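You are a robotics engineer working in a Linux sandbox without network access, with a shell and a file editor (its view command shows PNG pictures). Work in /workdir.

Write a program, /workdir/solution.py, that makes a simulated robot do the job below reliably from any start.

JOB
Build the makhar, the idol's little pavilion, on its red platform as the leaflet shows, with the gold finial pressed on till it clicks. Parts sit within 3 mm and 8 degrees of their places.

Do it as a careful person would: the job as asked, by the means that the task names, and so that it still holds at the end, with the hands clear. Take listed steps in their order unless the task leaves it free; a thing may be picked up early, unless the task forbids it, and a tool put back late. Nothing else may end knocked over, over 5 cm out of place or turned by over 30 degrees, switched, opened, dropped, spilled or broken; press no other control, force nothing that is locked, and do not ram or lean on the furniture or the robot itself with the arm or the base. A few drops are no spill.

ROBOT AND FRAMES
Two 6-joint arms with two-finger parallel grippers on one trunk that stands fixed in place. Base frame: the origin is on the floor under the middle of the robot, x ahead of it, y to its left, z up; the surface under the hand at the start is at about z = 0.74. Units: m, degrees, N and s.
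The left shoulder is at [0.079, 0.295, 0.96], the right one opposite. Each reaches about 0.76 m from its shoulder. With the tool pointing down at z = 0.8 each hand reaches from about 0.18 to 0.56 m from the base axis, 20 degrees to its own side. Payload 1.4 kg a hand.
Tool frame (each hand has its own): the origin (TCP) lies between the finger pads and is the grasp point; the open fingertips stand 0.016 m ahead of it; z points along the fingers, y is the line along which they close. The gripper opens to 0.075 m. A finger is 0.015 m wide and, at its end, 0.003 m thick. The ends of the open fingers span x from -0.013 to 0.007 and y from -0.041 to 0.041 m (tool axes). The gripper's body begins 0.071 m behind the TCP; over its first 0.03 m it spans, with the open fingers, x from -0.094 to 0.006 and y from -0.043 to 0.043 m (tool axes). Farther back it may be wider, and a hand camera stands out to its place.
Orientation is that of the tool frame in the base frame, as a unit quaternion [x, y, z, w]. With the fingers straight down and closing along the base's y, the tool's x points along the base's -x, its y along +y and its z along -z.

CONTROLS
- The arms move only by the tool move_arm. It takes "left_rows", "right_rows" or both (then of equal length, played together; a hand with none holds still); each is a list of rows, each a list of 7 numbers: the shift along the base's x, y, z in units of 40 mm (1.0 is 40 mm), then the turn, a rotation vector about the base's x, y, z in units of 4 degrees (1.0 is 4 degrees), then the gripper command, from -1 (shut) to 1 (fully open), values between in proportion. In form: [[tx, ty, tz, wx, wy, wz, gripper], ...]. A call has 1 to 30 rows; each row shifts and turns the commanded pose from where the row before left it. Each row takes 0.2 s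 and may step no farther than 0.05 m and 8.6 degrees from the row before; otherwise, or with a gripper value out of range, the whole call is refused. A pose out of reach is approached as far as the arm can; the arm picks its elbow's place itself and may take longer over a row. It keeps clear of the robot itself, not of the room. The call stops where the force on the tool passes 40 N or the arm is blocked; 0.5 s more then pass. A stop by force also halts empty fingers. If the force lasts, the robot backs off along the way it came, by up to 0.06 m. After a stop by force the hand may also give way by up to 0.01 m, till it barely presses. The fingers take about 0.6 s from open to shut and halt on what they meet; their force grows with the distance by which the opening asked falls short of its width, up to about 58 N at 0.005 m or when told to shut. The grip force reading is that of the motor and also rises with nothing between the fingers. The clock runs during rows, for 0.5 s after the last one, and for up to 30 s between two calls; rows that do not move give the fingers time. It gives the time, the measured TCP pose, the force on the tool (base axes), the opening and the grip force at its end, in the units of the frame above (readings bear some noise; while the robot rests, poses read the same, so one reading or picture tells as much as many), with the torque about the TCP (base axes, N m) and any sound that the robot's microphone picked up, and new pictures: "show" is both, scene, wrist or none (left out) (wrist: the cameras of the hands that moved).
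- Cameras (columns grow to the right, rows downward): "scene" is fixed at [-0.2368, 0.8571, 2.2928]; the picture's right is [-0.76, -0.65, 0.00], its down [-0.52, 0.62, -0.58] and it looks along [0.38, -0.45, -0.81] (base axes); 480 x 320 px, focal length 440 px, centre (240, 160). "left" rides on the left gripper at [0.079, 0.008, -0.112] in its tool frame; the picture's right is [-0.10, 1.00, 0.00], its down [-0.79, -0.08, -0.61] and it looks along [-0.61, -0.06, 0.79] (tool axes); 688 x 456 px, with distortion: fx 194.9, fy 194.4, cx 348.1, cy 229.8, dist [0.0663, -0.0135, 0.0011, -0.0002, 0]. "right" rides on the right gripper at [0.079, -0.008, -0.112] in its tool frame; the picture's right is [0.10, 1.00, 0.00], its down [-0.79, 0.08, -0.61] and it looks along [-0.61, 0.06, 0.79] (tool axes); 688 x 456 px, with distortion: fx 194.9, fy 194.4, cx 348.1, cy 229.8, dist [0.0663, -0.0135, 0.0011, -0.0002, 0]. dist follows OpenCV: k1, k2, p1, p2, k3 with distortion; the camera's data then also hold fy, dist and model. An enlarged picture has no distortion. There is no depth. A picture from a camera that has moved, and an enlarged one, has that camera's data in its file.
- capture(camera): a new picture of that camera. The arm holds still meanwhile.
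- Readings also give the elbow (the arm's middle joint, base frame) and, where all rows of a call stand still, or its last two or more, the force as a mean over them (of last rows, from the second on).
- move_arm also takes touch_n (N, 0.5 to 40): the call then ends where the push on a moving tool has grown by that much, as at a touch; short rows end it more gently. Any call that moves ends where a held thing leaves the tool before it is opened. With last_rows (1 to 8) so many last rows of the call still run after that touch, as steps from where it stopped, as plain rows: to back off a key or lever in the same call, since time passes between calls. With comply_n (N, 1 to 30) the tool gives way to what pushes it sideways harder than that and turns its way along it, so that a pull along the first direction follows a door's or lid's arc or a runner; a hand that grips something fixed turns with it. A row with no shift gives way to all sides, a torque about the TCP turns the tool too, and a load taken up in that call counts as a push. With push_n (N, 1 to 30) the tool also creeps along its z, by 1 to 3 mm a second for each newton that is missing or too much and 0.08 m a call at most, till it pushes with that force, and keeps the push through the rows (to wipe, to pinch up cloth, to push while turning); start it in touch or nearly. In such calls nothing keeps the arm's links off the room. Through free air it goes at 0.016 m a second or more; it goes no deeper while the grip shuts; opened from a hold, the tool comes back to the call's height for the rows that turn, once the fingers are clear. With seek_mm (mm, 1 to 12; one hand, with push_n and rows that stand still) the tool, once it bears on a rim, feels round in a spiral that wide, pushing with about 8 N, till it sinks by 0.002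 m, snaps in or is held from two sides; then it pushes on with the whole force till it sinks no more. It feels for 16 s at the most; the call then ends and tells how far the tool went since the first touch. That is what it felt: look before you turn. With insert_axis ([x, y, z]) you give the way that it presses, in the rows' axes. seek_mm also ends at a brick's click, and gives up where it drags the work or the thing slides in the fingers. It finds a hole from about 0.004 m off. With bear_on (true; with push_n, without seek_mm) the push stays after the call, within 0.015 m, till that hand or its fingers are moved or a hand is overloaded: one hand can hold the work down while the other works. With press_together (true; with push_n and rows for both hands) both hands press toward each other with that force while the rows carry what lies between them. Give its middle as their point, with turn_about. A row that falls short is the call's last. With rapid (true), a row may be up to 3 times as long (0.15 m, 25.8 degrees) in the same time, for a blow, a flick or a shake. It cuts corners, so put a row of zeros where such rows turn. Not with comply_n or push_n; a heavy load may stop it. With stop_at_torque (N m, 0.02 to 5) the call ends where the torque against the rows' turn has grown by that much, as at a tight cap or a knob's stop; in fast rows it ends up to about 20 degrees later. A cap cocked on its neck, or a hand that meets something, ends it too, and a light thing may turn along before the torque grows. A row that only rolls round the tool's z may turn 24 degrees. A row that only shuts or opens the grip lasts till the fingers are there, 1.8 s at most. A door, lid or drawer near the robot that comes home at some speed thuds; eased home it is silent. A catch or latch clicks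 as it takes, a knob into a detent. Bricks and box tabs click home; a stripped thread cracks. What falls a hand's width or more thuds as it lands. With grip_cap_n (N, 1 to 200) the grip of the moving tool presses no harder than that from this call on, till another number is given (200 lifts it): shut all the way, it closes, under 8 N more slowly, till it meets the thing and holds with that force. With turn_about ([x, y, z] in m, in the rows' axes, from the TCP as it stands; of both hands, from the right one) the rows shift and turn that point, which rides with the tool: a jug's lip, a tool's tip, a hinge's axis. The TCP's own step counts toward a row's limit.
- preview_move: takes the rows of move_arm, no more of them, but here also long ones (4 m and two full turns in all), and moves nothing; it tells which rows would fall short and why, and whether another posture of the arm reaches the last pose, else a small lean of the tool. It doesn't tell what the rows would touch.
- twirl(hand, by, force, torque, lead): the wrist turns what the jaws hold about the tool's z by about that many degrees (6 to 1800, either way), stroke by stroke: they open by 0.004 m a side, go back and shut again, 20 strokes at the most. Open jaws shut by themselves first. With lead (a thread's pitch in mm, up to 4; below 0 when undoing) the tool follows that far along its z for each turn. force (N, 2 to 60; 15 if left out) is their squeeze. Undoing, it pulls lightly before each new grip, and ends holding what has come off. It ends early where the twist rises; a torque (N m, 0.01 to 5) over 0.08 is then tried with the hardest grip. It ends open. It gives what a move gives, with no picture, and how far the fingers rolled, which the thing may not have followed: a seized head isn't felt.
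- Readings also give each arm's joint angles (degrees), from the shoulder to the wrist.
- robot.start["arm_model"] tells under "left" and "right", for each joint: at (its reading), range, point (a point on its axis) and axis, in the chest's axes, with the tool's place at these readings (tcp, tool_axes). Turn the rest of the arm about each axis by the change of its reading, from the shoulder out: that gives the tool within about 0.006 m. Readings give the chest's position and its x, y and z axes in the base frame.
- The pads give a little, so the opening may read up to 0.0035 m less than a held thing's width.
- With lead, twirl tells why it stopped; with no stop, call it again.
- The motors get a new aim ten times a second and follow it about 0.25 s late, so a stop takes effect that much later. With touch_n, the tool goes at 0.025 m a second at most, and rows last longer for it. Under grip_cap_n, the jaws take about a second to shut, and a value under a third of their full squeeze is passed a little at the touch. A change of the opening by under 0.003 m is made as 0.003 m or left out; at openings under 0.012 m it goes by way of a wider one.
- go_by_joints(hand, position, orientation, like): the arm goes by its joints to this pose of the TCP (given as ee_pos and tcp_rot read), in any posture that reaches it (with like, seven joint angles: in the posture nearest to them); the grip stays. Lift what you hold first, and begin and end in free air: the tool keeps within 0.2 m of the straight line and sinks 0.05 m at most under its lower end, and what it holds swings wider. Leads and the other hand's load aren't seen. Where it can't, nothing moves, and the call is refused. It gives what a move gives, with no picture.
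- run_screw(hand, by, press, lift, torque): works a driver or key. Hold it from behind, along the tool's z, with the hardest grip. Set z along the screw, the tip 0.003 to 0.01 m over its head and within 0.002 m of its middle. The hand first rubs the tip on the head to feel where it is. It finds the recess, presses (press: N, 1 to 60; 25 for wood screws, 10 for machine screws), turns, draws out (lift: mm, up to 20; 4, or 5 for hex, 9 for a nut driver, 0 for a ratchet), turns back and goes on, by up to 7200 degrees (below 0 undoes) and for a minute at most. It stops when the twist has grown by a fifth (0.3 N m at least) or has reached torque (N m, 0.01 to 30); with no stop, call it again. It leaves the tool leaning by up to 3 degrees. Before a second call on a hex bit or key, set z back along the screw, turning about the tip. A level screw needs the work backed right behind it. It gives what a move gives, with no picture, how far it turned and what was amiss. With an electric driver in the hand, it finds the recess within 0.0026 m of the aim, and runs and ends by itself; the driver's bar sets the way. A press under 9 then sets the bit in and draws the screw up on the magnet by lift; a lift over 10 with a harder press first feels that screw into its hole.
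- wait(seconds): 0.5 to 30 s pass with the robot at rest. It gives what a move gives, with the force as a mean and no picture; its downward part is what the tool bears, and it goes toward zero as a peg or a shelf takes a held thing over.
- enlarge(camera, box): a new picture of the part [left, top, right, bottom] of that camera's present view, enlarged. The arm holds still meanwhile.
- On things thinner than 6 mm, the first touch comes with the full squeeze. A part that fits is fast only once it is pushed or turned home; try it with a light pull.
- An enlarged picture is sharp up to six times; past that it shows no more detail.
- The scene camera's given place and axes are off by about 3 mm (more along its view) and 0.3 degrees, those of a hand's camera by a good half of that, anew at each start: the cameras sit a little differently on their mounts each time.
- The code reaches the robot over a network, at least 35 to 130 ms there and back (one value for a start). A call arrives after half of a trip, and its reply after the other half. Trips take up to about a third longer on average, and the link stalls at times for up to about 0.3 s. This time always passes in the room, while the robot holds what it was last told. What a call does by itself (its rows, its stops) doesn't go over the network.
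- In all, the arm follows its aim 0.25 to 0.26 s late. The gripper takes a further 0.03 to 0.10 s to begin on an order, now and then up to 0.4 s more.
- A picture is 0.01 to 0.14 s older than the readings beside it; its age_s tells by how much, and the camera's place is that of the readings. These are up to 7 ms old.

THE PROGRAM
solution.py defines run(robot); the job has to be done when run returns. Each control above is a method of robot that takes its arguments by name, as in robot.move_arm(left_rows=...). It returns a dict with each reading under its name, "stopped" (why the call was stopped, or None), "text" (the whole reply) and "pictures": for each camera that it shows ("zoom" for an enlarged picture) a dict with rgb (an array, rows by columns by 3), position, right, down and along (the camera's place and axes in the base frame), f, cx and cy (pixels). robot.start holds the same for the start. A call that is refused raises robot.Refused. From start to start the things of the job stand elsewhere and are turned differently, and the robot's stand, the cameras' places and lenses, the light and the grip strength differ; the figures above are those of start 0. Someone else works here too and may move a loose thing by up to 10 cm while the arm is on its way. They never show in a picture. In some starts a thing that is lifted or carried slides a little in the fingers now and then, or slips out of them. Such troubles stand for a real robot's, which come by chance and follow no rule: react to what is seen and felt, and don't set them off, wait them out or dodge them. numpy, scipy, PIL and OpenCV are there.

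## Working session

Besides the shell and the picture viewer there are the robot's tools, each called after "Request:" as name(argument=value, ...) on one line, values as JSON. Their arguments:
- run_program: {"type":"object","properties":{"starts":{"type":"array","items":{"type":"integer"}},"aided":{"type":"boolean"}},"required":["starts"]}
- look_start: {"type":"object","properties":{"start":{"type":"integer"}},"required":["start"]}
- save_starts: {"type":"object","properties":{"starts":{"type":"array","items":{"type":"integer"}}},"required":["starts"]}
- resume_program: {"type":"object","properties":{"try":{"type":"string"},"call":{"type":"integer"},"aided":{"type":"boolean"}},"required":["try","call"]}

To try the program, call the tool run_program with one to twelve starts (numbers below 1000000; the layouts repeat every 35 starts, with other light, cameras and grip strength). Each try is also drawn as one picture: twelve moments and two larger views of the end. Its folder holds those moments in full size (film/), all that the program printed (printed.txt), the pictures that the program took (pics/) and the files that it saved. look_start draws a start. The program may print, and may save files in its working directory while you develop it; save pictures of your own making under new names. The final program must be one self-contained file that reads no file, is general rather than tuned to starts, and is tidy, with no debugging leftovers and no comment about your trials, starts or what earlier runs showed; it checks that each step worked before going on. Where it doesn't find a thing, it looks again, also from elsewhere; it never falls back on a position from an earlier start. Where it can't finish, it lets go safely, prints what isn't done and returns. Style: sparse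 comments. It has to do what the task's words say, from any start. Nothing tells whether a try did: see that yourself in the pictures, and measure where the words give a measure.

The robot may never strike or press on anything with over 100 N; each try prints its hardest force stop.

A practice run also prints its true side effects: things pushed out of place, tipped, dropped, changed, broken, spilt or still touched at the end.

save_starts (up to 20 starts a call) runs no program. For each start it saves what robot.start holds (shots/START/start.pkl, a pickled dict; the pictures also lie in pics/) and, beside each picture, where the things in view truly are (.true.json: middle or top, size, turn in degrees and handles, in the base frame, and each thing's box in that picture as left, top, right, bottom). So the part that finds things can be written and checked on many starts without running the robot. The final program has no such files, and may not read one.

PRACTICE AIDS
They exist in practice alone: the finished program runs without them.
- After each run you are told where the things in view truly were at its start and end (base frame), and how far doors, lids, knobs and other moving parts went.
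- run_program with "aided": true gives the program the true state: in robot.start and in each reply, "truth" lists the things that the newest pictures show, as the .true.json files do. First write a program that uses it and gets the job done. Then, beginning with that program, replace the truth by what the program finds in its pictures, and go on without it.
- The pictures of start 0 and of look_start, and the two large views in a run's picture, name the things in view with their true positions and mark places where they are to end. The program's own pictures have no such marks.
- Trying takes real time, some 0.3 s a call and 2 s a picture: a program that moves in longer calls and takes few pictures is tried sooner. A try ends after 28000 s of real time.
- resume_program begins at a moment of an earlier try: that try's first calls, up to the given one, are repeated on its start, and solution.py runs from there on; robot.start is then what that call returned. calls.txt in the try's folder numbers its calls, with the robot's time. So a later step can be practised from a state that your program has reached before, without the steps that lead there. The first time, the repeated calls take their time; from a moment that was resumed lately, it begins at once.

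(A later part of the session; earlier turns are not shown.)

```bash
cd /workdir; cat src/kin.py src/shapes.py
```

```text
import numpy as np
from scipy.spatial.transform import Rotation

rad, deg = np.radians, np.degrees
X, Y, UP = np.eye(3)
norm = np.linalg.norm
HANDS = ("left", "right")


def unit(v):
    v = np.asarray(v, float)
    return v / np.maximum(np.linalg.norm(v, axis=-1, keepdims=True), 1e-12)


def rotation(w):
    return Rotation.from_rotvec(w).as_matrix()


def rotvec(R):
    return Rotation.from_matrix(R).as_rotvec()


def pose(p=(0, 0, 0), R=None, yaw=0.0):
    R = rotation(np.multiply.outer(yaw, UP)) if R is None else R
    T = np.zeros(np.broadcast_shapes(np.shape(p)[:-1], R.shape[:-2]) + (4, 4))
    T[..., :3, :3], T[..., :3, 3], T[..., 3, 3] = R, p, 1
    return T


def turn(axis, degrees):
    return pose(R=rotation(np.multiply.outer(rad(degrees), axis)))


def inv(T):
    return pose(-T[:3, :3].T @ T[:3, 3], T[:3, :3].T)


def apply(T, points):
    return np.asarray(points, float) @ T[:3, :3].T + T[:3, 3]


def shifted(T, d):
    return pose(T[..., :3, 3] + d, T[..., :3, :3])


def tool_pose(p, yaw, lean):
    """Fingers down, heading `yaw`, tips swung forward by `lean` about the closing line."""
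    return pose(p, yaw=yaw) @ turn(Y, 180 - deg(lean))


def ramp(v, a, b):
    return np.clip((v - a) / (b - a), 0, 1)


def grid(*axes):
    return [a.ravel() for a in np.meshgrid(*axes, indexing="ij")]


SHOULDER, UPPER, FORE, FORE_BEND, WRIST, HAND, CRANK = 0.02, 0.264, 0.2523, rad(13.76), 0.0739, 0.1667, 0.044
LOW = rad([-120, -88, 14, -88, -88, -118])
HIGH = rad([120, 118, 175, 88, 88, 118])
BASE = {"left": np.array([0.0598, 0.3001, 0.96]), "right": np.array([0.0598, -0.2999, 0.96])}


def frames(base, q):
    """Elbow, wrist centres, tool position and tool axes for rows of joint angles."""
    q = np.asarray(q, float)
    out = np.stack([np.cos(q[..., 0]), np.sin(q[..., 0]), 0 * q[..., 0]], -1)
    side = np.cross(UP, out)

    def ray(a):
        return np.sin(a)[..., None] * out + np.cos(a)[..., None] * UP

    pitch = q[..., 1] + q[..., 2] + q[..., 3]
    elbow = base + SHOULDER * out + UPPER * ray(q[..., 1])
    wrist = elbow + FORE * ray(q[..., 1] + q[..., 2] - FORE_BEND)
    hub = wrist + WRIST * ray(pitch)
    z = np.cos(q[..., 4:5]) * ray(pitch) + np.sin(q[..., 4:5]) * side
    x0 = ray(pitch + np.pi / 2)
    x = np.cos(q[..., 5:6]) * x0 + np.sin(q[..., 5:6]) * np.cross(z, x0)
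    return elbow, wrist, hub, hub + HAND * z + CRANK * x, np.stack([x, np.cross(z, x), z], -1)


def forward(base, q):
    p, R = frames(base, q)[3:]
    return pose(p, R)


def joints(base, T, stretch=False):
    """Joint angles for tool poses. Where the arm is too short they are NaN, or those of the stretched arm."""
    x, z = T[..., :3, 0], T[..., :3, 2]
    hub = T[..., :3, 3] - HAND * z - CRANK * x - base
    turn = np.arctan2(hub[..., 1], hub[..., 0])
    out = np.stack([np.cos(turn), np.sin(turn), 0 * turn], -1)
    pitch = np.arctan2((z * out).sum(-1), z[..., 2]) % (2 * np.pi)
    swing = np.arcsin(np.clip((z * np.cross(UP, out)).sum(-1), -1, 1))
    r = np.hypot(hub[..., 0], hub[..., 1]) - WRIST * np.sin(pitch) - SHOULDER
    h = hub[..., 2] - WRIST * np.cos(pitch)
    c = (r * r + h * h - UPPER ** 2 - FORE ** 2) / (2 * UPPER * FORE)
    bend = np.where((abs(c) < 1) | stretch, np.arccos(np.clip(c, -1, 0.999)), np.nan)
    lift = np.arctan2(r, h) - np.arctan2(FORE * np.sin(bend), UPPER + FORE * np.cos(bend))
    x0 = np.cos(pitch)[..., None] * out - np.sin(pitch)[..., None] * UP
    roll = np.arctan2((x * np.cross(z, x0)).sum(-1), (x * x0).sum(-1))
    return np.stack([turn, lift, bend + FORE_BEND, pitch - lift - bend - FORE_BEND, swing, roll], -1)
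from kin import *
from scipy.spatial import ConvexHull

RED, ORANGE, YELLOW, GOLD, GREEN, CREAM, WOOD, HOLE, BLACK, ANY = range(10)
MM = 0.001
TABLE = 0.74


def box(x, y, z, at=(0, 0)):
    """Corners of a box with half sizes x and y that spans the heights z."""
    return np.array([[at[0] + a * x, at[1] + b * y, c] for a in (-1, 1) for b in (-1, 1) for c in z], float)


def plate(outline, half):
    return np.array([[x, s * half, z] for x, z in outline for s in (-1, 1)], float)


def spokes(n):
    a = np.arange(n) * 2 * np.pi / n
    return np.stack([np.cos(a), np.sin(a), 0 * a], 1)


def columns(n, *parts):
    return np.hstack([np.broadcast_to(p, (n, np.shape(p)[-1] if np.ndim(p) else 1)) for p in parts])


class Solid:
    def __init__(self, points, paint, inset=0.0):
        self.points, self.paint = np.asarray(points, float) * MM, paint
        self.planes = np.unique(ConvexHull(self.points).equations.round(6), axis=0) + [0, 0, 0, inset * MM]
        self.lo, self.hi = self.points.min(0), self.points.max(0)


class Shape:
    """Convex solids and the edges a camera can see on them. Sizes are given in mm."""

    def __init__(self, name, paint, step=2.0):
        self.name, self.paint, self.step = name, paint, step
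        self.solids = []
        self.ridges = np.zeros((0, 14))  # point, tangent, two face normals, bevel, paint
        self.marks = np.zeros((0, 11))  # point, face normal, outward, paint inside, paint outside
        self.flanks = np.zeros((0, 5))  # radius, height, normal, paint

    def block(self, points, paint, bevel=0.0, seen=True):
        self.solids.append(Solid(points, paint, 0.35 * bevel))
        hull = ConvexHull(points)
        for i, j in [(i, j) for i, row in enumerate(hull.neighbors) for j in row if i < j and seen]:
            a, b = hull.equations[[i, j], :3]
            if a @ b < 0.9999:
                p, q = points[np.intersect1d(hull.simplices[i], hull.simplices[j])]
                line = self.along(p, q) - bevel * (a + b) / (1 + a @ b)
                self.ridges = np.vstack([self.ridges, columns(len(line), line * MM, unit(q - p), a, b, bevel * MM, paint)])
        return self

    def along(self, p, q):
        n = max(1, round(norm(q - p) / self.step))
        return p + (q - p) * ((np.arange(n) + 0.5) / n)[:, None]

    def circle(self, r):
        return spokes(max(20, round(2 * np.pi * r / self.step)))

    def lathe(self, profile, paint, bands=()):
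        """A convex turned piece; bands are painted (from, to, paint) stretches."""
        profile = np.array(profile, float)
        self.solids.append(Solid(np.vstack([r * spokes(10) + z * UP for r, z in profile]), paint))
        normals = np.vstack([[0, -1], unit(np.diff(profile, axis=0))[:, ::-1] * [1, -1], [0, 1]])

        def paint_at(z):
            return next((p for lo, hi, p in bands if lo <= z <= hi), paint)

        for k, (r, z) in enumerate(profile):
            out = self.circle(r)
            a, b = (n[0] * out + n[1] * UP for n in normals[k:k + 2])
            self.ridges = np.vstack([self.ridges, columns(len(out), (r * out + z * UP) * MM, np.cross(UP, out), a, b, 0, paint_at(z))])
            if k:
                rows = [[*(p * MM), *normals[k], paint_at(p[1])] for p in self.along(profile[k - 1], profile[k])]
                self.flanks = np.vstack([self.flanks, rows])
        for lo, hi, band in bands:
            for z, way in ((lo, -1), (hi, 1)):
                if profile[0, 1] < z < profile[-1, 1]:
                    r = np.interp(z, profile[:, 1], profile[:, 0])
                    out = self.circle(r)
                    self.mark(r * out + z * UP, out, way * UP, band, paint)
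        return self

    def mark(self, points, normal, outward, inside, outside):
        self.marks = np.vstack([self.marks, columns(len(points), points * MM, normal, outward, inside, outside)])

    def ring(self, centre, r, inside, outside, normal=UP):
        out = self.circle(r) if r > 2 else spokes(6)
        self.mark(centre + r * out, normal, out, inside, outside)
        return self

    def patch(self, corners, normal, inside, outside):
        for p, q in zip(corners, np.roll(corners, -1, 0)):
            out = unit(np.cross(q - p, normal))
            self.mark(self.along(p, q), normal, out * np.sign(out @ (p - corners.mean(0))), inside, outside)
        return self

    def slot(self, x, y, centre, outside, normal=UP):
        return self.patch(centre + np.array([[x, y, 0], [-x, y, 0], [-x, -y, 0], [x, -y, 0]]), normal, HOLE, outside)

    def done(self, round_=False):
        self.round = round_
        self.corners = np.vstack([s.points for s in self.solids])
        self.lo, self.hi = self.corners.min(0), self.corners.max(0)
        self.centre = (self.lo + self.hi) / 2
        self.radius = norm(self.corners - self.centre, axis=1).max()
        return self

    def edges(self, eye):
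        """Edge samples seen from `eye`: point, tangent, outward direction, paints inside and outside."""
        g = self.ridges
        view = unit(eye - g[:, :3])
        a, b = (view * g[:, 6:9]).sum(1), (view * g[:, 9:12]).sum(1)
        g, view = g[a * b < 0], view[a * b < 0]
        out = unit(np.cross(g[:, 3:6], view))
        out *= np.sign((out * (g[:, 6:9] + g[:, 9:12])).sum(1, keepdims=True))
        rows = [columns(len(g), g[:, :3] + g[:, 12:13] * out, g[:, 3:6], out, g[:, 13:], ANY)]
        m = self.marks[(unit(eye - self.marks[:, :3]) * self.marks[:, 3:6]).sum(1) > 0.2]
        rows.append(np.hstack([m[:, :3], np.cross(m[:, 3:6], m[:, 6:9]), m[:, 6:]]))
        r, z, nr, nz, paint = self.flanks.T
        c = (nr * r + nz * (z - eye[2])) / (nr * max(np.hypot(eye[0], eye[1]), 1e-6))
        r, z, nr, nz, paint, c = (v[abs(c) < 0.97, None] for v in (r, z, nr, nz, paint, c))
        for way in (-1, 1):
            angle = np.arctan2(eye[1], eye[0]) + way * np.arccos(c)
            out = np.hstack([np.cos(angle), np.sin(angle), 0 * angle])
            rows.append(columns(len(r), r * out + z * UP, nr * UP - nz * out, nr * out + nz * UP, paint, ANY))
        return np.vstack(rows)


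POSTS = [(x, y) for y in (55, -55) for x in (-78, 78)]
DECK, PEG_AT = 28, (0, 5)


def make_platform():
    s = Shape("platform", RED, 3).block(box(102, 79.5, (0, DECK)), RED, 2.0)
    for x, y in POSTS:
        s.ring((x, y, DECK), 10.5, YELLOW, RED).ring((x, y, DECK), 7.3, RED, YELLOW)
    s.slot(54.4, 3.3, (0, 55, DECK), RED).slot(3.3, 32.4, (-78, 0, DECK), RED).slot(3.3, 32.4, (78, 0, DECK), RED)
    s.step = 1.5
    return s.block(np.vstack([box(5, 5, (DECK, DECK + 7), PEG_AT), box(3.2, 3.2, [DECK + 10], PEG_AT)]), WOOD).done()


def make_seat():
    s = Shape("seat", YELLOW).block(box(26, 26, (0, 18)), YELLOW, 3.0).slot(5.5, 5.5, (0, 0, 0), YELLOW, -UP)
    for out in spokes(12):
        s.ring(16 * out + 18.2 * UP, 1.4, RED, YELLOW)
    return s.done()


def make_panel():
    top = [(54 * np.cos(a), 75 + 45 * np.sin(a)) for a in np.linspace(0, np.pi, 13)]
    return Shape("back panel", GREEN, 3).block(plate([(-54, 0), (54, 0)] + top, 3), GREEN, 1.0).done()


def make_railing():
    outline = [(s * x, z) for x, z in ((32, 0), (32, 46), (20, 54)) for s in (-1, 1)]
    return Shape("railing", GREEN).block(plate(outline, 3), GREEN, 1.0).done()


def make_pillar():
    s = Shape("pillar", CREAM)
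    s.lathe([(3.5, -14), (5.2, -11), (5.2, 0)], WOOD)
    s.lathe([(13, 0), (13, 9), (8.5, 19.5)], CREAM, [(0, 9, YELLOW)])
    s.lathe([(8.5, 19.5), (8.5, 132.5)], CREAM, [(24, 29, RED), (74, 79, RED), (122, 127, RED)])
    s.lathe([(8.5, 132.5), (12, 145), (12, 152)], CREAM, [(145, 151, YELLOW)])
    return s.lathe([(3.5, 152), (3.5, 192.3), (1.1, 197)], WOOD).done(True)


def make_bar(name, paint, half, hole):
    s = Shape(name, paint, 3).block(box(half, 11, (0, 12)), paint, 1.5)
    for x in (-hole, hole):
        s.ring((x, 0, 12), 4, HOLE, paint).ring((x, 0, 0), 4, HOLE, paint, -UP)
    return s


def make_arch():
    s = make_bar("arch", ORANGE, 92, 78)
    curve = [(62, -41), (52, -41), (45, -30), (31, -18), (19, -12.3), (0, -3.5)]
    for (x0, z0), (x1, z1) in zip(curve, curve[1:]):
        for way in (-1, 1):
            s.block(plate([(way * x0, z0), (way * x1, z1), (way * x0, 1), (way * x1, 1)], 2.5), ORANGE)
    return s.done()


def make_roof():
    s = Shape("roof", RED, 4).block(box(102, 79, (0, 6)), RED, 1.5)
    for x, y in POSTS:
        s.ring((x, y, 6), 4, HOLE, RED).ring((x, y, 0), 4, HOLE, RED, -UP)
    s.step = 2
    return s.lathe([(25, 6), (25, 26)], YELLOW).lathe([(4, 26), (4, 81), (2.5, 84)], WOOD).done()


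def make_dome(name, paint, profile, bore, through=False, bands=()):
    s = Shape(name, paint, 1.2).lathe(profile, paint, bands).ring((0, 0, 0), bore, HOLE, paint, -UP)
    return s.ring((0, 0, profile[-1][1]), bore, HOLE, paint) if through else s


RACK_PLACES = ([("pillar", 137, y, 28, 0) for y in (120, 40, -40, -120)]
               + [("arch", x, 45, 58, 90) for x in (20, 76)] + [("beam", x, 50, 20, 90) for x in (-139, -85)]
               + [("railing", -35, y, 12, 90) for y in (100, 0)] + [("back panel", 10, -110, 12, 0)])


def make_rack():
    s = Shape("rack", WOOD, 6).block(box(165, 150, (0, 12)), WOOD, 1.5)
    for name, x, y, z, _ in RACK_PLACES:
        stands = {"pillar": [(17, 17, z, 0)], "arch": [(10, 10, z, 78), (10, 10, z, -78), (3, 3, z + 7, 78), (3, 3, z + 7, -78)],
                  "beam": [(15, 5, z + 3, 35), (15, 5, z + 3, -35)], "railing": [(9, 38, z + 12, 0)], "back panel": [(60, 9, z + 12, 0)]}
        for a, b, top, off in stands[name]:
            s.block(box(a, b, (12, top), (x, y + off)), WOOD, seen=False)
    return s.done()


def make_leaflet():
    slope = turn(X, 60)

    def on_sheet(points, out=0.0):
        return apply(slope, [(x, y, out) for x, y in points])

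    sheet = on_sheet([(x, y) for x in (-211, 211) for y in (0, 299)])
    plan = [(78, 12), (165, 12), (165, 79), (78, 79)]
    s = Shape("leaflet", RED, 5).block(np.vstack([sheet, sheet * [1, 1, 0]]), CREAM, seen=False)
    s.block(np.vstack([on_sheet(plan), on_sheet(plan, 0.2)]), RED, seen=False)
    for drawing in (plan, [(-197, 210), (-197, 217), (-174, 233), (-126, 219), (-126, 212), (-146, 196)],
                    [(-120, 182), (-120, 214), (-41, 216), (-41, 182)], [(41, 95), (41, 118), (62, 127), (200, 104), (200, 95)]):
        s.patch(on_sheet(drawing, 0.2), slope[:3, 2], RED, CREAM)
    return s.done()


SHAPES = {s.name: s for s in (
    make_platform(), make_seat(), make_panel(), make_railing(), make_pillar(), make_arch(), make_roof(), make_rack(),
    make_leaflet(), make_bar("beam", RED, 68, 55).done(),
    make_dome("corner dome", YELLOW, [(11, 0), (12, 3), (12, 13), (9, 21), (3, 26)], 3.9, bands=[(3, 6, RED)])
    .lathe([(3, 26), (0.9, 32)], YELLOW).done(True),
    make_dome("orange dome", ORANGE, [(27, 0), (29, 1.7), (29, 11.6), (25, 18.6), (17.7, 23.6)], 4.4, True).done(True),
    make_dome("green dome", GREEN, [(18.3, 0), (19.2, 2), (19.2, 10), (16.8, 15.2), (11.6, 20.6)], 4.4, True).done(True),
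    make_dome("finial", GOLD, [(9, 0), (11, 3), (11, 15), (5, 21)], 4.4).lathe([(5, 21), (6, 26), (1, 38)], GOLD).done(True),
    Shape("board", WOOD, 6).block(box(165, 150, (0, 12)), WOOD, 1.5).done())}


def make_finger(way):
    cuts = [(17, -9, 4, 2), (-15, -35, 7, 6.5), (-38, -62, 8, 17), (-52, -93, 8, 23), (-74, -93, 8, 23)]
    s = Shape("finger", BLACK)
    for pair in zip(cuts, cuts[1:]):
        s.block(np.array([[x, way * y, z] for z, *xs, t in pair for x in xs for y in (-0.8, t + 0.8)]), BLACK, seen=False)
    return s.done()


FINGERS = {way: make_finger(way) for way in (-1, 1)}
PALM = (Shape("palm", BLACK).block(box(52, 44, (-101, -63), (-44, 0)), BLACK, seen=False)
        .block(np.vstack([31 * spokes(8) + [-44, 0, z] for z in (-101, -270)]), BLACK, seen=False).done())
STALK = (Shape("stalk", BLACK).block(box(45, 8, (-130, -114), (30, 0)), BLACK, seen=False)
         .block(box(19, 22, (-141, -103), (87, 0)), BLACK, seen=False).done())
```

```bash
cd /workdir; cat src/sight.py src/world.py
```

```text
from shapes import *
import cv2

cv2.setNumThreads(1)


def paint_table():
    """How well each of 64 x 64 x 64 colours suits each paint."""
    colours = (np.stack(grid(*[np.arange(64)] * 3), -1)[:, None] * 4 + 2) / 255
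    h, s, v = cv2.cvtColor(colours.astype(np.float32), cv2.COLOR_RGB2HSV)[:, 0].T
    h = np.where(h > 270, h - 360, h)

    def hue(a, b, c, d):
        return ramp(h, a, b) * ramp(h, d, c) * ramp(v, 0.04, 0.12)

    glare = 0.25 * ramp(v, 0.93, 1.0)
    table = np.ones((10, len(h)), np.float32)
    table[RED] = hue(-35, -20, 8, 17) * ramp(s, 0.2, 0.38)
    table[ORANGE] = hue(5, 12, 28, 38) * ramp(s + glare, 0.45, 0.65)
    table[YELLOW] = hue(26, 36, 62, 75) * ramp(s + glare + 0.012 * np.clip(h - 38, 0, 10), 0.5, 0.72)
    table[GOLD] = hue(22, 32, 60, 72) * ramp(s + glare, 0.45, 0.68)
    table[GREEN] = hue(70, 95, 170, 190) * ramp(s, 0.18, 0.35)
    table[CREAM] = ramp(s, 0.55, 0.35) * ramp(v, 0.2, 0.35)
    table[WOOD] = hue(15, 25, 50, 62) * ramp(s + glare, 0.15, 0.28) * ramp(s, 0.85, 0.68)
    table[BLACK] = ramp(s, 0.45, 0.3) * ramp(v, 0.55, 0.4)
    return table


PAINTS = paint_table()
OPPONENT = np.array([[0.2, 0.2, 0.2], [0.7, -0.7, 0], [0.35, 0.35, -0.7]], np.float32).T


def colour_index(rgb):
    c = rgb.astype(np.int32) >> 2
    return c[..., 0] << 12 | c[..., 1] << 6 | c[..., 2]


def tone(rgb):
    return np.log(rgb.astype(np.float32) + 20) @ OPPONENT


def suits(inside, outside, inner, outer):
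    """How well the colours on both sides of an edge agree with its paints."""
    a, b = PAINTS[inside, inner], PAINTS[outside, outer]
    a = a * np.where(inside == HOLE, 1 - 0.6 * PAINTS[outside, inner], 1)
    b = b * np.where((outside == ANY) & (inside != CREAM), 1 - 0.7 * PAINTS[inside, outer], 1)
    return (0.08 + 0.92 * a) * (0.15 + 0.85 * b)


def first_hit(eye, rays, things):
    """Distance along unit rays to the first solid of `things` (shape, pose), and its paint."""
    depth, paint = np.full(len(rays), np.inf), np.full(len(rays), ANY)
    for shape, T in things:
        to = apply(T, shape.centre) - eye
        ahead = rays @ to
        near = np.flatnonzero((to @ to - ahead ** 2 < shape.radius ** 2) & (ahead > -shape.radius))
        if not len(near):
            continue
        origin, local = (eye - T[:3, 3]) @ T[:3, :3], rays[near] @ T[:3, :3]
        for solid in shape.solids:
            slope = solid.planes[:, :3] @ local.T + 1e-12
            t = -(solid.planes[:, :3] @ origin + solid.planes[:, 3])[:, None] / slope
            enter, leave = np.where(slope < 0, t, 0).max(0), np.where(slope > 0, t, 9).min(0)
            hit = (enter < leave) & (enter < depth[near])
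            depth[near[hit]], paint[near[hit]] = enter[hit], solid.paint
    return depth, paint


def moved(T, centre, d):
    R = rotation(d[3:6])
    return pose(centre + d[:3] + R @ (T[:3, 3] - centre), R @ T[:3, :3])


def difference(T, centre, T2):
    """The twist about `centre` that takes T to T2."""
    D = T2 @ inv(T)
    return np.r_[apply(D, centre) - centre, rotvec(D[:3, :3])]


def camera_pose(data):
    return pose(data["position"], rotation(rotvec(np.stack([data["right"], data["down"], data["along"]], 1))))


class Fit:
    def __init__(self, T, info=None, quality=0.0, count=0, surprise=0.0):
        self.T, self.info, self.quality, self.count, self.surprise = T, info, quality, count, surprise


class Picture:
    def __init__(self, data):
        self.rgb, self.f, self.c = np.ascontiguousarray(data["rgb"]), data["f"], np.array([data["cx"], data["cy"]]) - 0.5
        self.size = np.array(self.rgb.shape[1::-1])
        self.read = self.T = camera_pose(data)
        self.levels = {}

    def level(self, k):
        if k not in self.levels:
            self.levels[k] = cv2.pyrDown(self.level(k - 1)) if k else self.rgb
        return self.levels[k]

    def project(self, points):
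        p = (points - self.T[:3, 3]) @ self.T[:3, :3]
        z = np.maximum(p[..., 2], 1e-3)
        return p[..., :2] / z[..., None] * self.f + self.c, z

    def rays(self, pixels):
        xy = (np.asarray(pixels, float) - self.c) / self.f
        return unit(np.concatenate([xy, np.ones_like(xy[..., :1])], -1) @ self.T[:3, :3].T)

    def on_plane(self, pixels, z):
        rays = self.rays(pixels)
        return self.T[:3, 3] + rays * (z - self.T[2, 3]) / np.minimum(rays[..., 2:], -1e-3)

    def slopes(self, pixels, z):
        """Pixels per metre of motion in the room."""
        R = self.T[:3, :3]
        return (self.f * R.T[:2] - (pixels - self.c)[:, :, None] * R[:, 2]) / z[:, None, None]

    def outline(self, shape, T, others, spacing=4, most=300):
        """Visible edge samples: point, pixel, normal in the picture, paint inside, paint outside."""
        eye = self.T[:3, 3]
        e = shape.edges(apply(inv(T), eye))
        points = apply(T, e[:, :3])
        u, z = self.project(points)
        keep = (z > 0.03) & (u > 4).all(1) & (u < self.size - 5).all(1)
        e, points, u, z = e[keep], points[keep], u[keep], z[keep]
        S = self.slopes(u, z) @ T[:3, :3]
        n = unit((S @ e[:, 3:6, None])[:, ::-1, 0] * [1, -1])
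        n *= np.sign((n * (S @ e[:, 6:9, None])[:, :, 0]).sum(1, keepdims=True))
        cell = (u // spacing) @ [8, 8000] + (np.arctan2(n[:, 1], n[:, 0]) + 3.5) // 0.9
        keep = np.unique(cell, return_index=True)[1]
        keep = keep[np.linspace(0, len(keep) - 1, min(len(keep), 2 * most)).astype(int)]
        inside, outside, points, u, n = e[keep, 9].astype(int), e[keep, 10].astype(int), points[keep], u[keep], n[keep]
        depth, paint = first_hit(eye, self.rays(u + 2.0 * n * (outside == ANY)[:, None]), [(shape, T)] + others)
        far = norm(points - eye, axis=1)
        keep = np.flatnonzero((depth > far - 0.0025) & ((paint != inside) | (outside != ANY)))
        keep = keep[np.linspace(0, len(keep) - 1, min(len(keep), most)).astype(int)]
        return points[keep], u[keep], n[keep], inside[keep], outside[keep]

    def shifts(self, outline, spread, k, count):
        """The best shifts of a whole outline, searched in the k times halved picture."""
        _, u, n, inside, outside = (v[::1 + len(outline[0]) // 90] for v in outline)
        scale = 2 ** k
        reach = np.ceil(np.minimum(3.3 * np.sqrt(np.diag(spread)) / scale + 1, 30)).astype(int)
        pad = reach.max() + 4
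        image = cv2.copyMakeBorder(self.level(k), pad, pad, pad, pad, cv2.BORDER_REPLICATE)
        index, tones = colour_index(image).ravel(), tone(image).reshape(-1, 3)
        steps = np.stack(np.meshgrid(np.arange(-reach[0], reach[0] + 1), np.arange(-reach[1], reach[1] + 1)), -1)
        stride = np.array([1, image.shape[1]])
        a, b = ((np.rint(u / scale + way * n + pad).astype(int) @ stride)[:, None] + (steps @ stride).ravel() for way in (-1.3, 1.3))
        step = np.sqrt(np.square(np.take(tones, a, 0) - np.take(tones, b, 0)) @ np.ones(3, np.float32))
        score = (step / (step + 0.12) * suits(inside[:, None], outside[:, None], index[a], index[b])).mean(0).reshape(steps.shape[:2])
        off = steps * scale
        score *= np.exp(-0.02 * (off @ np.linalg.inv(spread + scale ** 2 * np.eye(2)) * off).sum(-1))
        peaks = (score >= cv2.dilate(score, np.ones((5, 5)))) & (score > 0.75 * score.max())
        return off[peaks][np.argsort(-score[peaks])[:count]]

    def crossings(self, outline, k, reach):
        """The three likeliest edge positions along each normal, in pixels, and their scores."""
        _, u, n, inside, outside = outline
        steps = np.arange(-reach - 3, reach + 4)
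        line = u[:, None] / 2 ** k + n[:, None] * steps[:, None]
        across = (n[:, ::-1] * [1, -1])[:, None]
        rgb = sum(cv2.remap(self.level(k), (line + s * across).astype(np.float32), None, cv2.INTER_LINEAR,
                            borderMode=cv2.BORDER_REPLICATE).astype(np.float32) for s in (-1, 0, 1)) / 3
        slope = norm((rgb[:, 4:-2] - rgb[:, 2:-4]) @ OPPONENT, axis=2)
        index, tones = colour_index(rgb), tone(rgb)
        step = norm(tones[:, 4:-2] - tones[:, 2:-4], axis=2)
        score = step ** 2 / (step ** 2 + 0.05 ** 2) * suits(inside[:, None], outside[:, None], index[:, 1:-5], index[:, 5:-1])
        score *= np.sqrt(slope / (cv2.dilate(slope, np.ones((1, 9))) + 1e-6))
        left, mid, right = slope[:, :-2], slope[:, 1:-1], slope[:, 2:]
        score = score[:, 1:-1] * ((mid >= left) & (mid > right))
        place = steps[4:-4] + np.clip(0.5 * (right - left) / (2 * mid - left - right + 1e-6), -0.5, 0.5)
        best = np.argsort(-score, axis=1)[:, :3]
        return np.take_along_axis(place, best, 1) * 2 ** k, np.take_along_axis(score, best, 1)

    def refine(self, shape, T0, prior, d, others, passes):
        """Fits a shape's edges. `prior` is the information about its twist d from the pose T0."""
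        centre = apply(T0, shape.centre)
        weight = np.pad(prior, (0, 1))
        weight[6, 6] = 1 / 0.3 ** 2
        d = np.r_[d, 0.0]
        for k, reach in passes:
            outline = points, u, n, _, outside = self.outline(shape, moved(T0, centre, d), others, 3 + 2 * k, 140 if k else 300)
            if len(u) < 12:
                return Fit(T0)
            place, score = self.crossings(outline, k, reach)
            along = (n[:, None] @ self.slopes(*self.project(points)))[:, 0]
            J = np.hstack([along, np.cross(points - centre - d[:3], along), (outside == ANY)[:, None]])
            start = np.r_[d[:6], 0.0]
            for sigma in np.geomspace(reach / 2.5, 0.7, 7) * 2 ** k:
                gap = place - (J @ (d - start))[:, None]
                w = score * np.exp(-0.5 * (gap / sigma) ** 2)
                w /= w.sum(1, keepdims=True) + 0.15
                w *= min(1, 60 / len(u)) / (0.7 * sigma) ** 2
                info = (J.T * w.sum(1)) @ J
                d = d + np.linalg.solve(info + weight, J.T @ (w * gap).sum(1) - weight @ d)
        gap = place - (J @ (d - start))[:, None]
        match = (np.minimum(2.5 * score, 1) * np.exp(-0.5 * (gap / 2 ** k / 1.2) ** 2)).max(1)
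        info = info[:6, :6] - np.outer(info[:6, 6], info[6, :6]) / (info[6, 6] + weight[6, 6])
        fit = Fit(moved(T0, centre, d), info, match.mean(), len(u), d[:6] @ prior @ d[:6])
        fit.detail = (outline, place, score, gap, match, d[6])  # dev
        return fit

    def fit(self, shape, T, spread, others, tries=3):
        """Finds a shape near the pose T, whose twist about its centre has the covariance `spread`."""
        outline = self.outline(shape, T, others)
        if len(outline[0]) < 12:
            return Fit(T)
        points, u = outline[:2]
        S = self.slopes(*self.project(points))
        J = np.concatenate([S, np.cross((points - apply(T, shape.centre))[:, None], S)], 2)
        mean = J.mean(0)
        shift = mean @ spread @ mean.T
        warp = np.sqrt(((J - mean) @ spread * (J - mean)).sum((1, 2)).max())
        width = np.sqrt(np.linalg.eigvalsh(shift)[1])
        finest = max(0, int(np.log2(max(np.ptp(u, axis=0).max(), 1) / 14)))
        k = min(int(np.ceil(np.log2(max(width / 6, warp / 3, 1)))), finest, 4)
        prior = np.linalg.inv(spread + 1e-10 * np.eye(6))
        starts = [np.zeros(6)]
        if width > 2.5:
            gain = spread @ mean.T @ np.linalg.inv(shift + 0.25 * 4 ** k * np.eye(2))
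            starts = [gain @ s for s in self.shifts(outline, shift, k, tries)] or starts
        coarse = min(int(np.ceil(np.log2(max(warp / 4, 2 ** k / 3, 1)))), finest, 3)
        passes = [(j, 9) for j in range(coarse, 0, -1)] + [(0, 9)] + [(0, 5)] * int(width + warp > 2.5)
        fits = [self.refine(shape, T, prior, d, others, passes) for d in starts]
        return max(fits, key=lambda f: f.quality - 0.003 * f.surprise)
from sight import *


def skew(p):
    return np.array([[0, -p[2], p[1]], [p[2], 0, -p[0]], [-p[1], p[0], 0]])


def about(point, R=np.eye(3)):
    """Takes a twist about `point`, in the axes R, to one about the room's origin."""
    return np.block([[R, skew(point) @ R], [np.zeros((3, 3)), R]])


def loose(shift, turn):
    """Variances of a twist from its spreads in mm and degrees."""
    return np.r_[np.broadcast_to(shift, 3) * MM, rad(np.broadcast_to(turn, 3))] ** 2


class Body:
    def __init__(self, shape, slots):
        self.shape, self.name, self.slots = shape, shape.name, slots
        self.parent, self.local = None, np.eye(4)
        self.placed, self.hits, self.misses = False, 0, 0

    @property
    def T(self):
        return self.local if self.parent is None else self.parent.T @ self.local

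    @property
    def centre(self):
        return apply(self.T, self.shape.centre)

    def axes(self):
        return about(self.T[:3, 3], np.eye(3) if self.parent is None else self.parent.T[:3, :3])

    def twist(self, size):
        J = np.zeros((6, size)) if self.parent is None else self.parent.twist(size)
        J[:, self.slots] = self.axes()
        return J

    def nudge(self, d):
        self.local = moved(self.local, self.local[:3, 3], d)


class Hand:
    """An arm's readings and a linear model of how its true pose differs from them."""

    # wander, joint zeros, sag, play, the arm's mount, the tool's mount
    WANDER = loose(0.6, 0.12)
    SPREAD = np.r_[WANDER, rad([0.5, 0.8, 0.8, 2.5, 2, 2]) ** 2, rad([0.35] * 5) ** 2, rad([0.04] * 6) ** 2, loose([9, 5, 4], 0.5), loose(3, 1.0)]
    USUAL = np.r_[np.zeros(12), rad([0.35, 0.15, 0.6, 0.45, 0]), rad([-0.14, -0.04, 0, -0.02, -0.08, -0.03]), np.zeros(4), rad(-0.6), np.zeros(7)]

    def __init__(self, name, slots):
        self.name, self.slots, self.base = name, slots, BASE[name]
        self.error = self.USUAL
        self.q, self.play, self.width = None, np.zeros(6), 0.075
        self.load = None

    @property
    def root(self):
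        return self.base + self.error[23:26]

    def take(self, reply):
        self.read = pose(reply[self.name + "_ee_pos"], Rotation.from_quat(reply[self.name + "_tcp_rot"]).as_matrix())
        self.width = reply[self.name + "_width"]
        a = reply[self.name + "_joint angles"]
        way = -1 if self.name == "left" else 1
        q = rad([way * a[0], a[1], a[3], a[4], way * (90 - a[5]), way * a[6]])
        travel = np.zeros(6) if self.q is None else q - self.q
        self.q, self.play = q, np.clip(self.play + travel / rad(0.2), -1, 1)
        self.features = self.terms(q)
        self.nudge(0)
        return abs(travel).max()

    def terms(self, q):
        elbow, wrist, hub, p, R = frames(self.base, q)
        side = np.array([-np.sin(q[0]), np.cos(q[0]), 0])
        axes = np.array([UP, side, side, side, unit(np.cross(hub - wrist, side)), R[:, 2]])
        pivots = np.array([self.base, self.base + SHOULDER * np.cross(side, UP), elbow, wrist, hub, hub])
        J = np.vstack([np.cross(axes, p - pivots).T, axes.T])
        palm = hub + 0.07 * R[:, 2] + 0.01 * R[:, 0]
        weights = np.array([palm, (palm + wrist + elbow) / 3, (palm + wrist) / 2, palm, palm, palm])
        load = (np.cross(weights - pivots, -UP) * axes).sum(1) / [1, 0.3, 0.3, 0.15, 0.1, 0.05]
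        return np.hstack([np.eye(6), J, (J * load)[:, 1:], J * self.play, about(self.base - p), about(np.zeros(3), R)])

    def nudge(self, d):
        self.error = self.error + d
        self.T = moved(self.read, self.read[:3, 3], self.features @ self.error)

    def joints_for(self, T):
        """The joint readings at which the tool truly has the pose T."""
        q, read = self.q, T
        for base in (self.root, self.base, self.base, self.base):
            found = joints(base, read, stretch=True)
            q = np.clip(found, LOW, HIGH)
            read = read @ inv(moved(read, read[:3, 3], self.terms(found) @ self.error)) @ T
        return q

    def twist(self, size):
        J = np.zeros((6, size))
        J[:, self.slots] = about(self.T[:3, 3]) @ self.features
        return J

    def pieces(self):
        return [(PALM, self.T)] + [(FINGERS[way], self.T @ pose([0, way * self.width / 2, 0])) for way in (-1, 1)]


class World:
    """A Kalman filter over the errors of both arms and the poses of all things."""

    def __init__(self):
        self.cov, self.bodies, self.spare = np.zeros((0, 0)), [], []
        self.hands = {name: Hand(name, self.grow(Hand.SPREAD)) for name in HANDS}

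    def grow(self, variances):
        n = len(self.cov)
        self.cov = np.pad(self.cov, (0, len(variances)))
        slots = np.arange(n, len(self.cov))
        self.cov[slots, slots] = variances
        return slots

    def add(self, name, T, variances, parent=None):
        body = Body(SHAPES[name], self.spare.pop() if self.spare else self.grow(variances))
        self.bodies.append(body)
        self.put(body, T, variances, parent)
        return body

    def forget(self, body):
        for other in self.bodies:
            if other.parent is body:
                self.attach(other, None)
        self.bodies.remove(body)
        self.spare.append(body.slots)

    def named(self, *names):
        return [b for b in self.bodies if b.name in names]

    def things(self, *without):
        return [(b.shape, b.T) for b in self.bodies if b not in without]

    def other(self, hand):
        return next(h for h in self.hands.values() if h is not hand)

    def put(self, body, T, variances, parent=None):
        body.parent, body.local = parent, T if parent is None else inv(parent.T) @ T
        self.cov[body.slots] = self.cov[:, body.slots] = 0
        self.cov[body.slots, body.slots] = variances

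    def attach(self, body, parent):
        """Lets a body ride on another body, a hand or (None) the table from now on."""
        n, T = len(self.cov), body.T
        J = body.twist(n) - (0 if parent is None else parent.twist(n))
        body.parent, body.local = parent, T if parent is None else inv(parent.T) @ T
        change = np.eye(n)
        change[body.slots] = np.linalg.solve(body.axes(), J)
        self.cov = change @ self.cov @ change.T

    def loosen(self, body, variances, frame=None):
        A = np.eye(6) if frame is None else np.linalg.solve(body.axes(), about(frame[:3, 3], frame[:3, :3]))
        self.cov[np.ix_(body.slots, body.slots)] += (A * variances) @ A.T

    def take(self, reply):
        for hand in self.hands.values():
            travel = hand.take(reply)
            keep = np.exp(-travel / rad(25)) * (0.97 if travel > rad(0.15) else 0.998)
            s = hand.slots[:6]
            self.cov[s] *= keep
            self.cov[:, s] *= keep
            self.cov[s, s] += (1 - keep ** 2) * Hand.WANDER
            hand.error[:6] *= keep
            hand.nudge(0)

    def relative(self, body, other, centre):
        n = len(self.cov)
        return about(-centre) @ (body.twist(n) - (0 if other is None else other.twist(n)))

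    def spread(self, body, other=None, centre=None):
        H = self.relative(body, other, body.centre if centre is None else centre)
        return H @ self.cov @ H.T

    def measure(self, body, other, T, info, centre=None):
        """Takes in that `body` was found at T, as seen from `other` where that is believed to be."""
        seen = T if other is None else inv(other.T) @ T
        centre = body.centre if centre is None else centre
        info = np.linalg.solve(np.eye(6) + info * loose(0.08, 0.04), info)
        total = np.zeros(len(self.cov))
        for _ in range(3):
            H = self.relative(body, other, centre)
            gain = self.cov @ H.T @ np.linalg.solve(np.eye(6) + info @ H @ self.cov @ H.T, info)
            step = gain @ (difference(body.T, centre, seen if other is None else other.T @ seen) + H @ total) - total
            total += step
            for thing in self.bodies + list(self.hands.values()):
                thing.nudge(step[thing.slots])
            if abs(step).max() < 0.004:
                break
        self.cov -= gain @ H @ self.cov
        self.cov = (self.cov + self.cov.T) / 2

    def screens(self, hand, *without):
        """All that can hide something from a hand's camera."""
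        things = self.things(*without)
        for h in self.hands.values():
            things += h.pieces() + ([] if h is hand else [(STALK, h.T)])
        return things

    def aim(self, picture, hand):
        picture.T = hand.T @ inv(hand.read) @ picture.read

    def track(self, picture, hand, body, least=0.5):
        self.aim(picture, hand)
        fit = picture.fit(body.shape, body.T, self.spread(body, hand) + np.diag(loose(0.15, 0.08)), self.screens(hand, body))
        fit.good = fit.quality > least and fit.surprise < 40
        if fit.good:
            self.measure(body, hand, fit.T, fit.info)
        return fit
```

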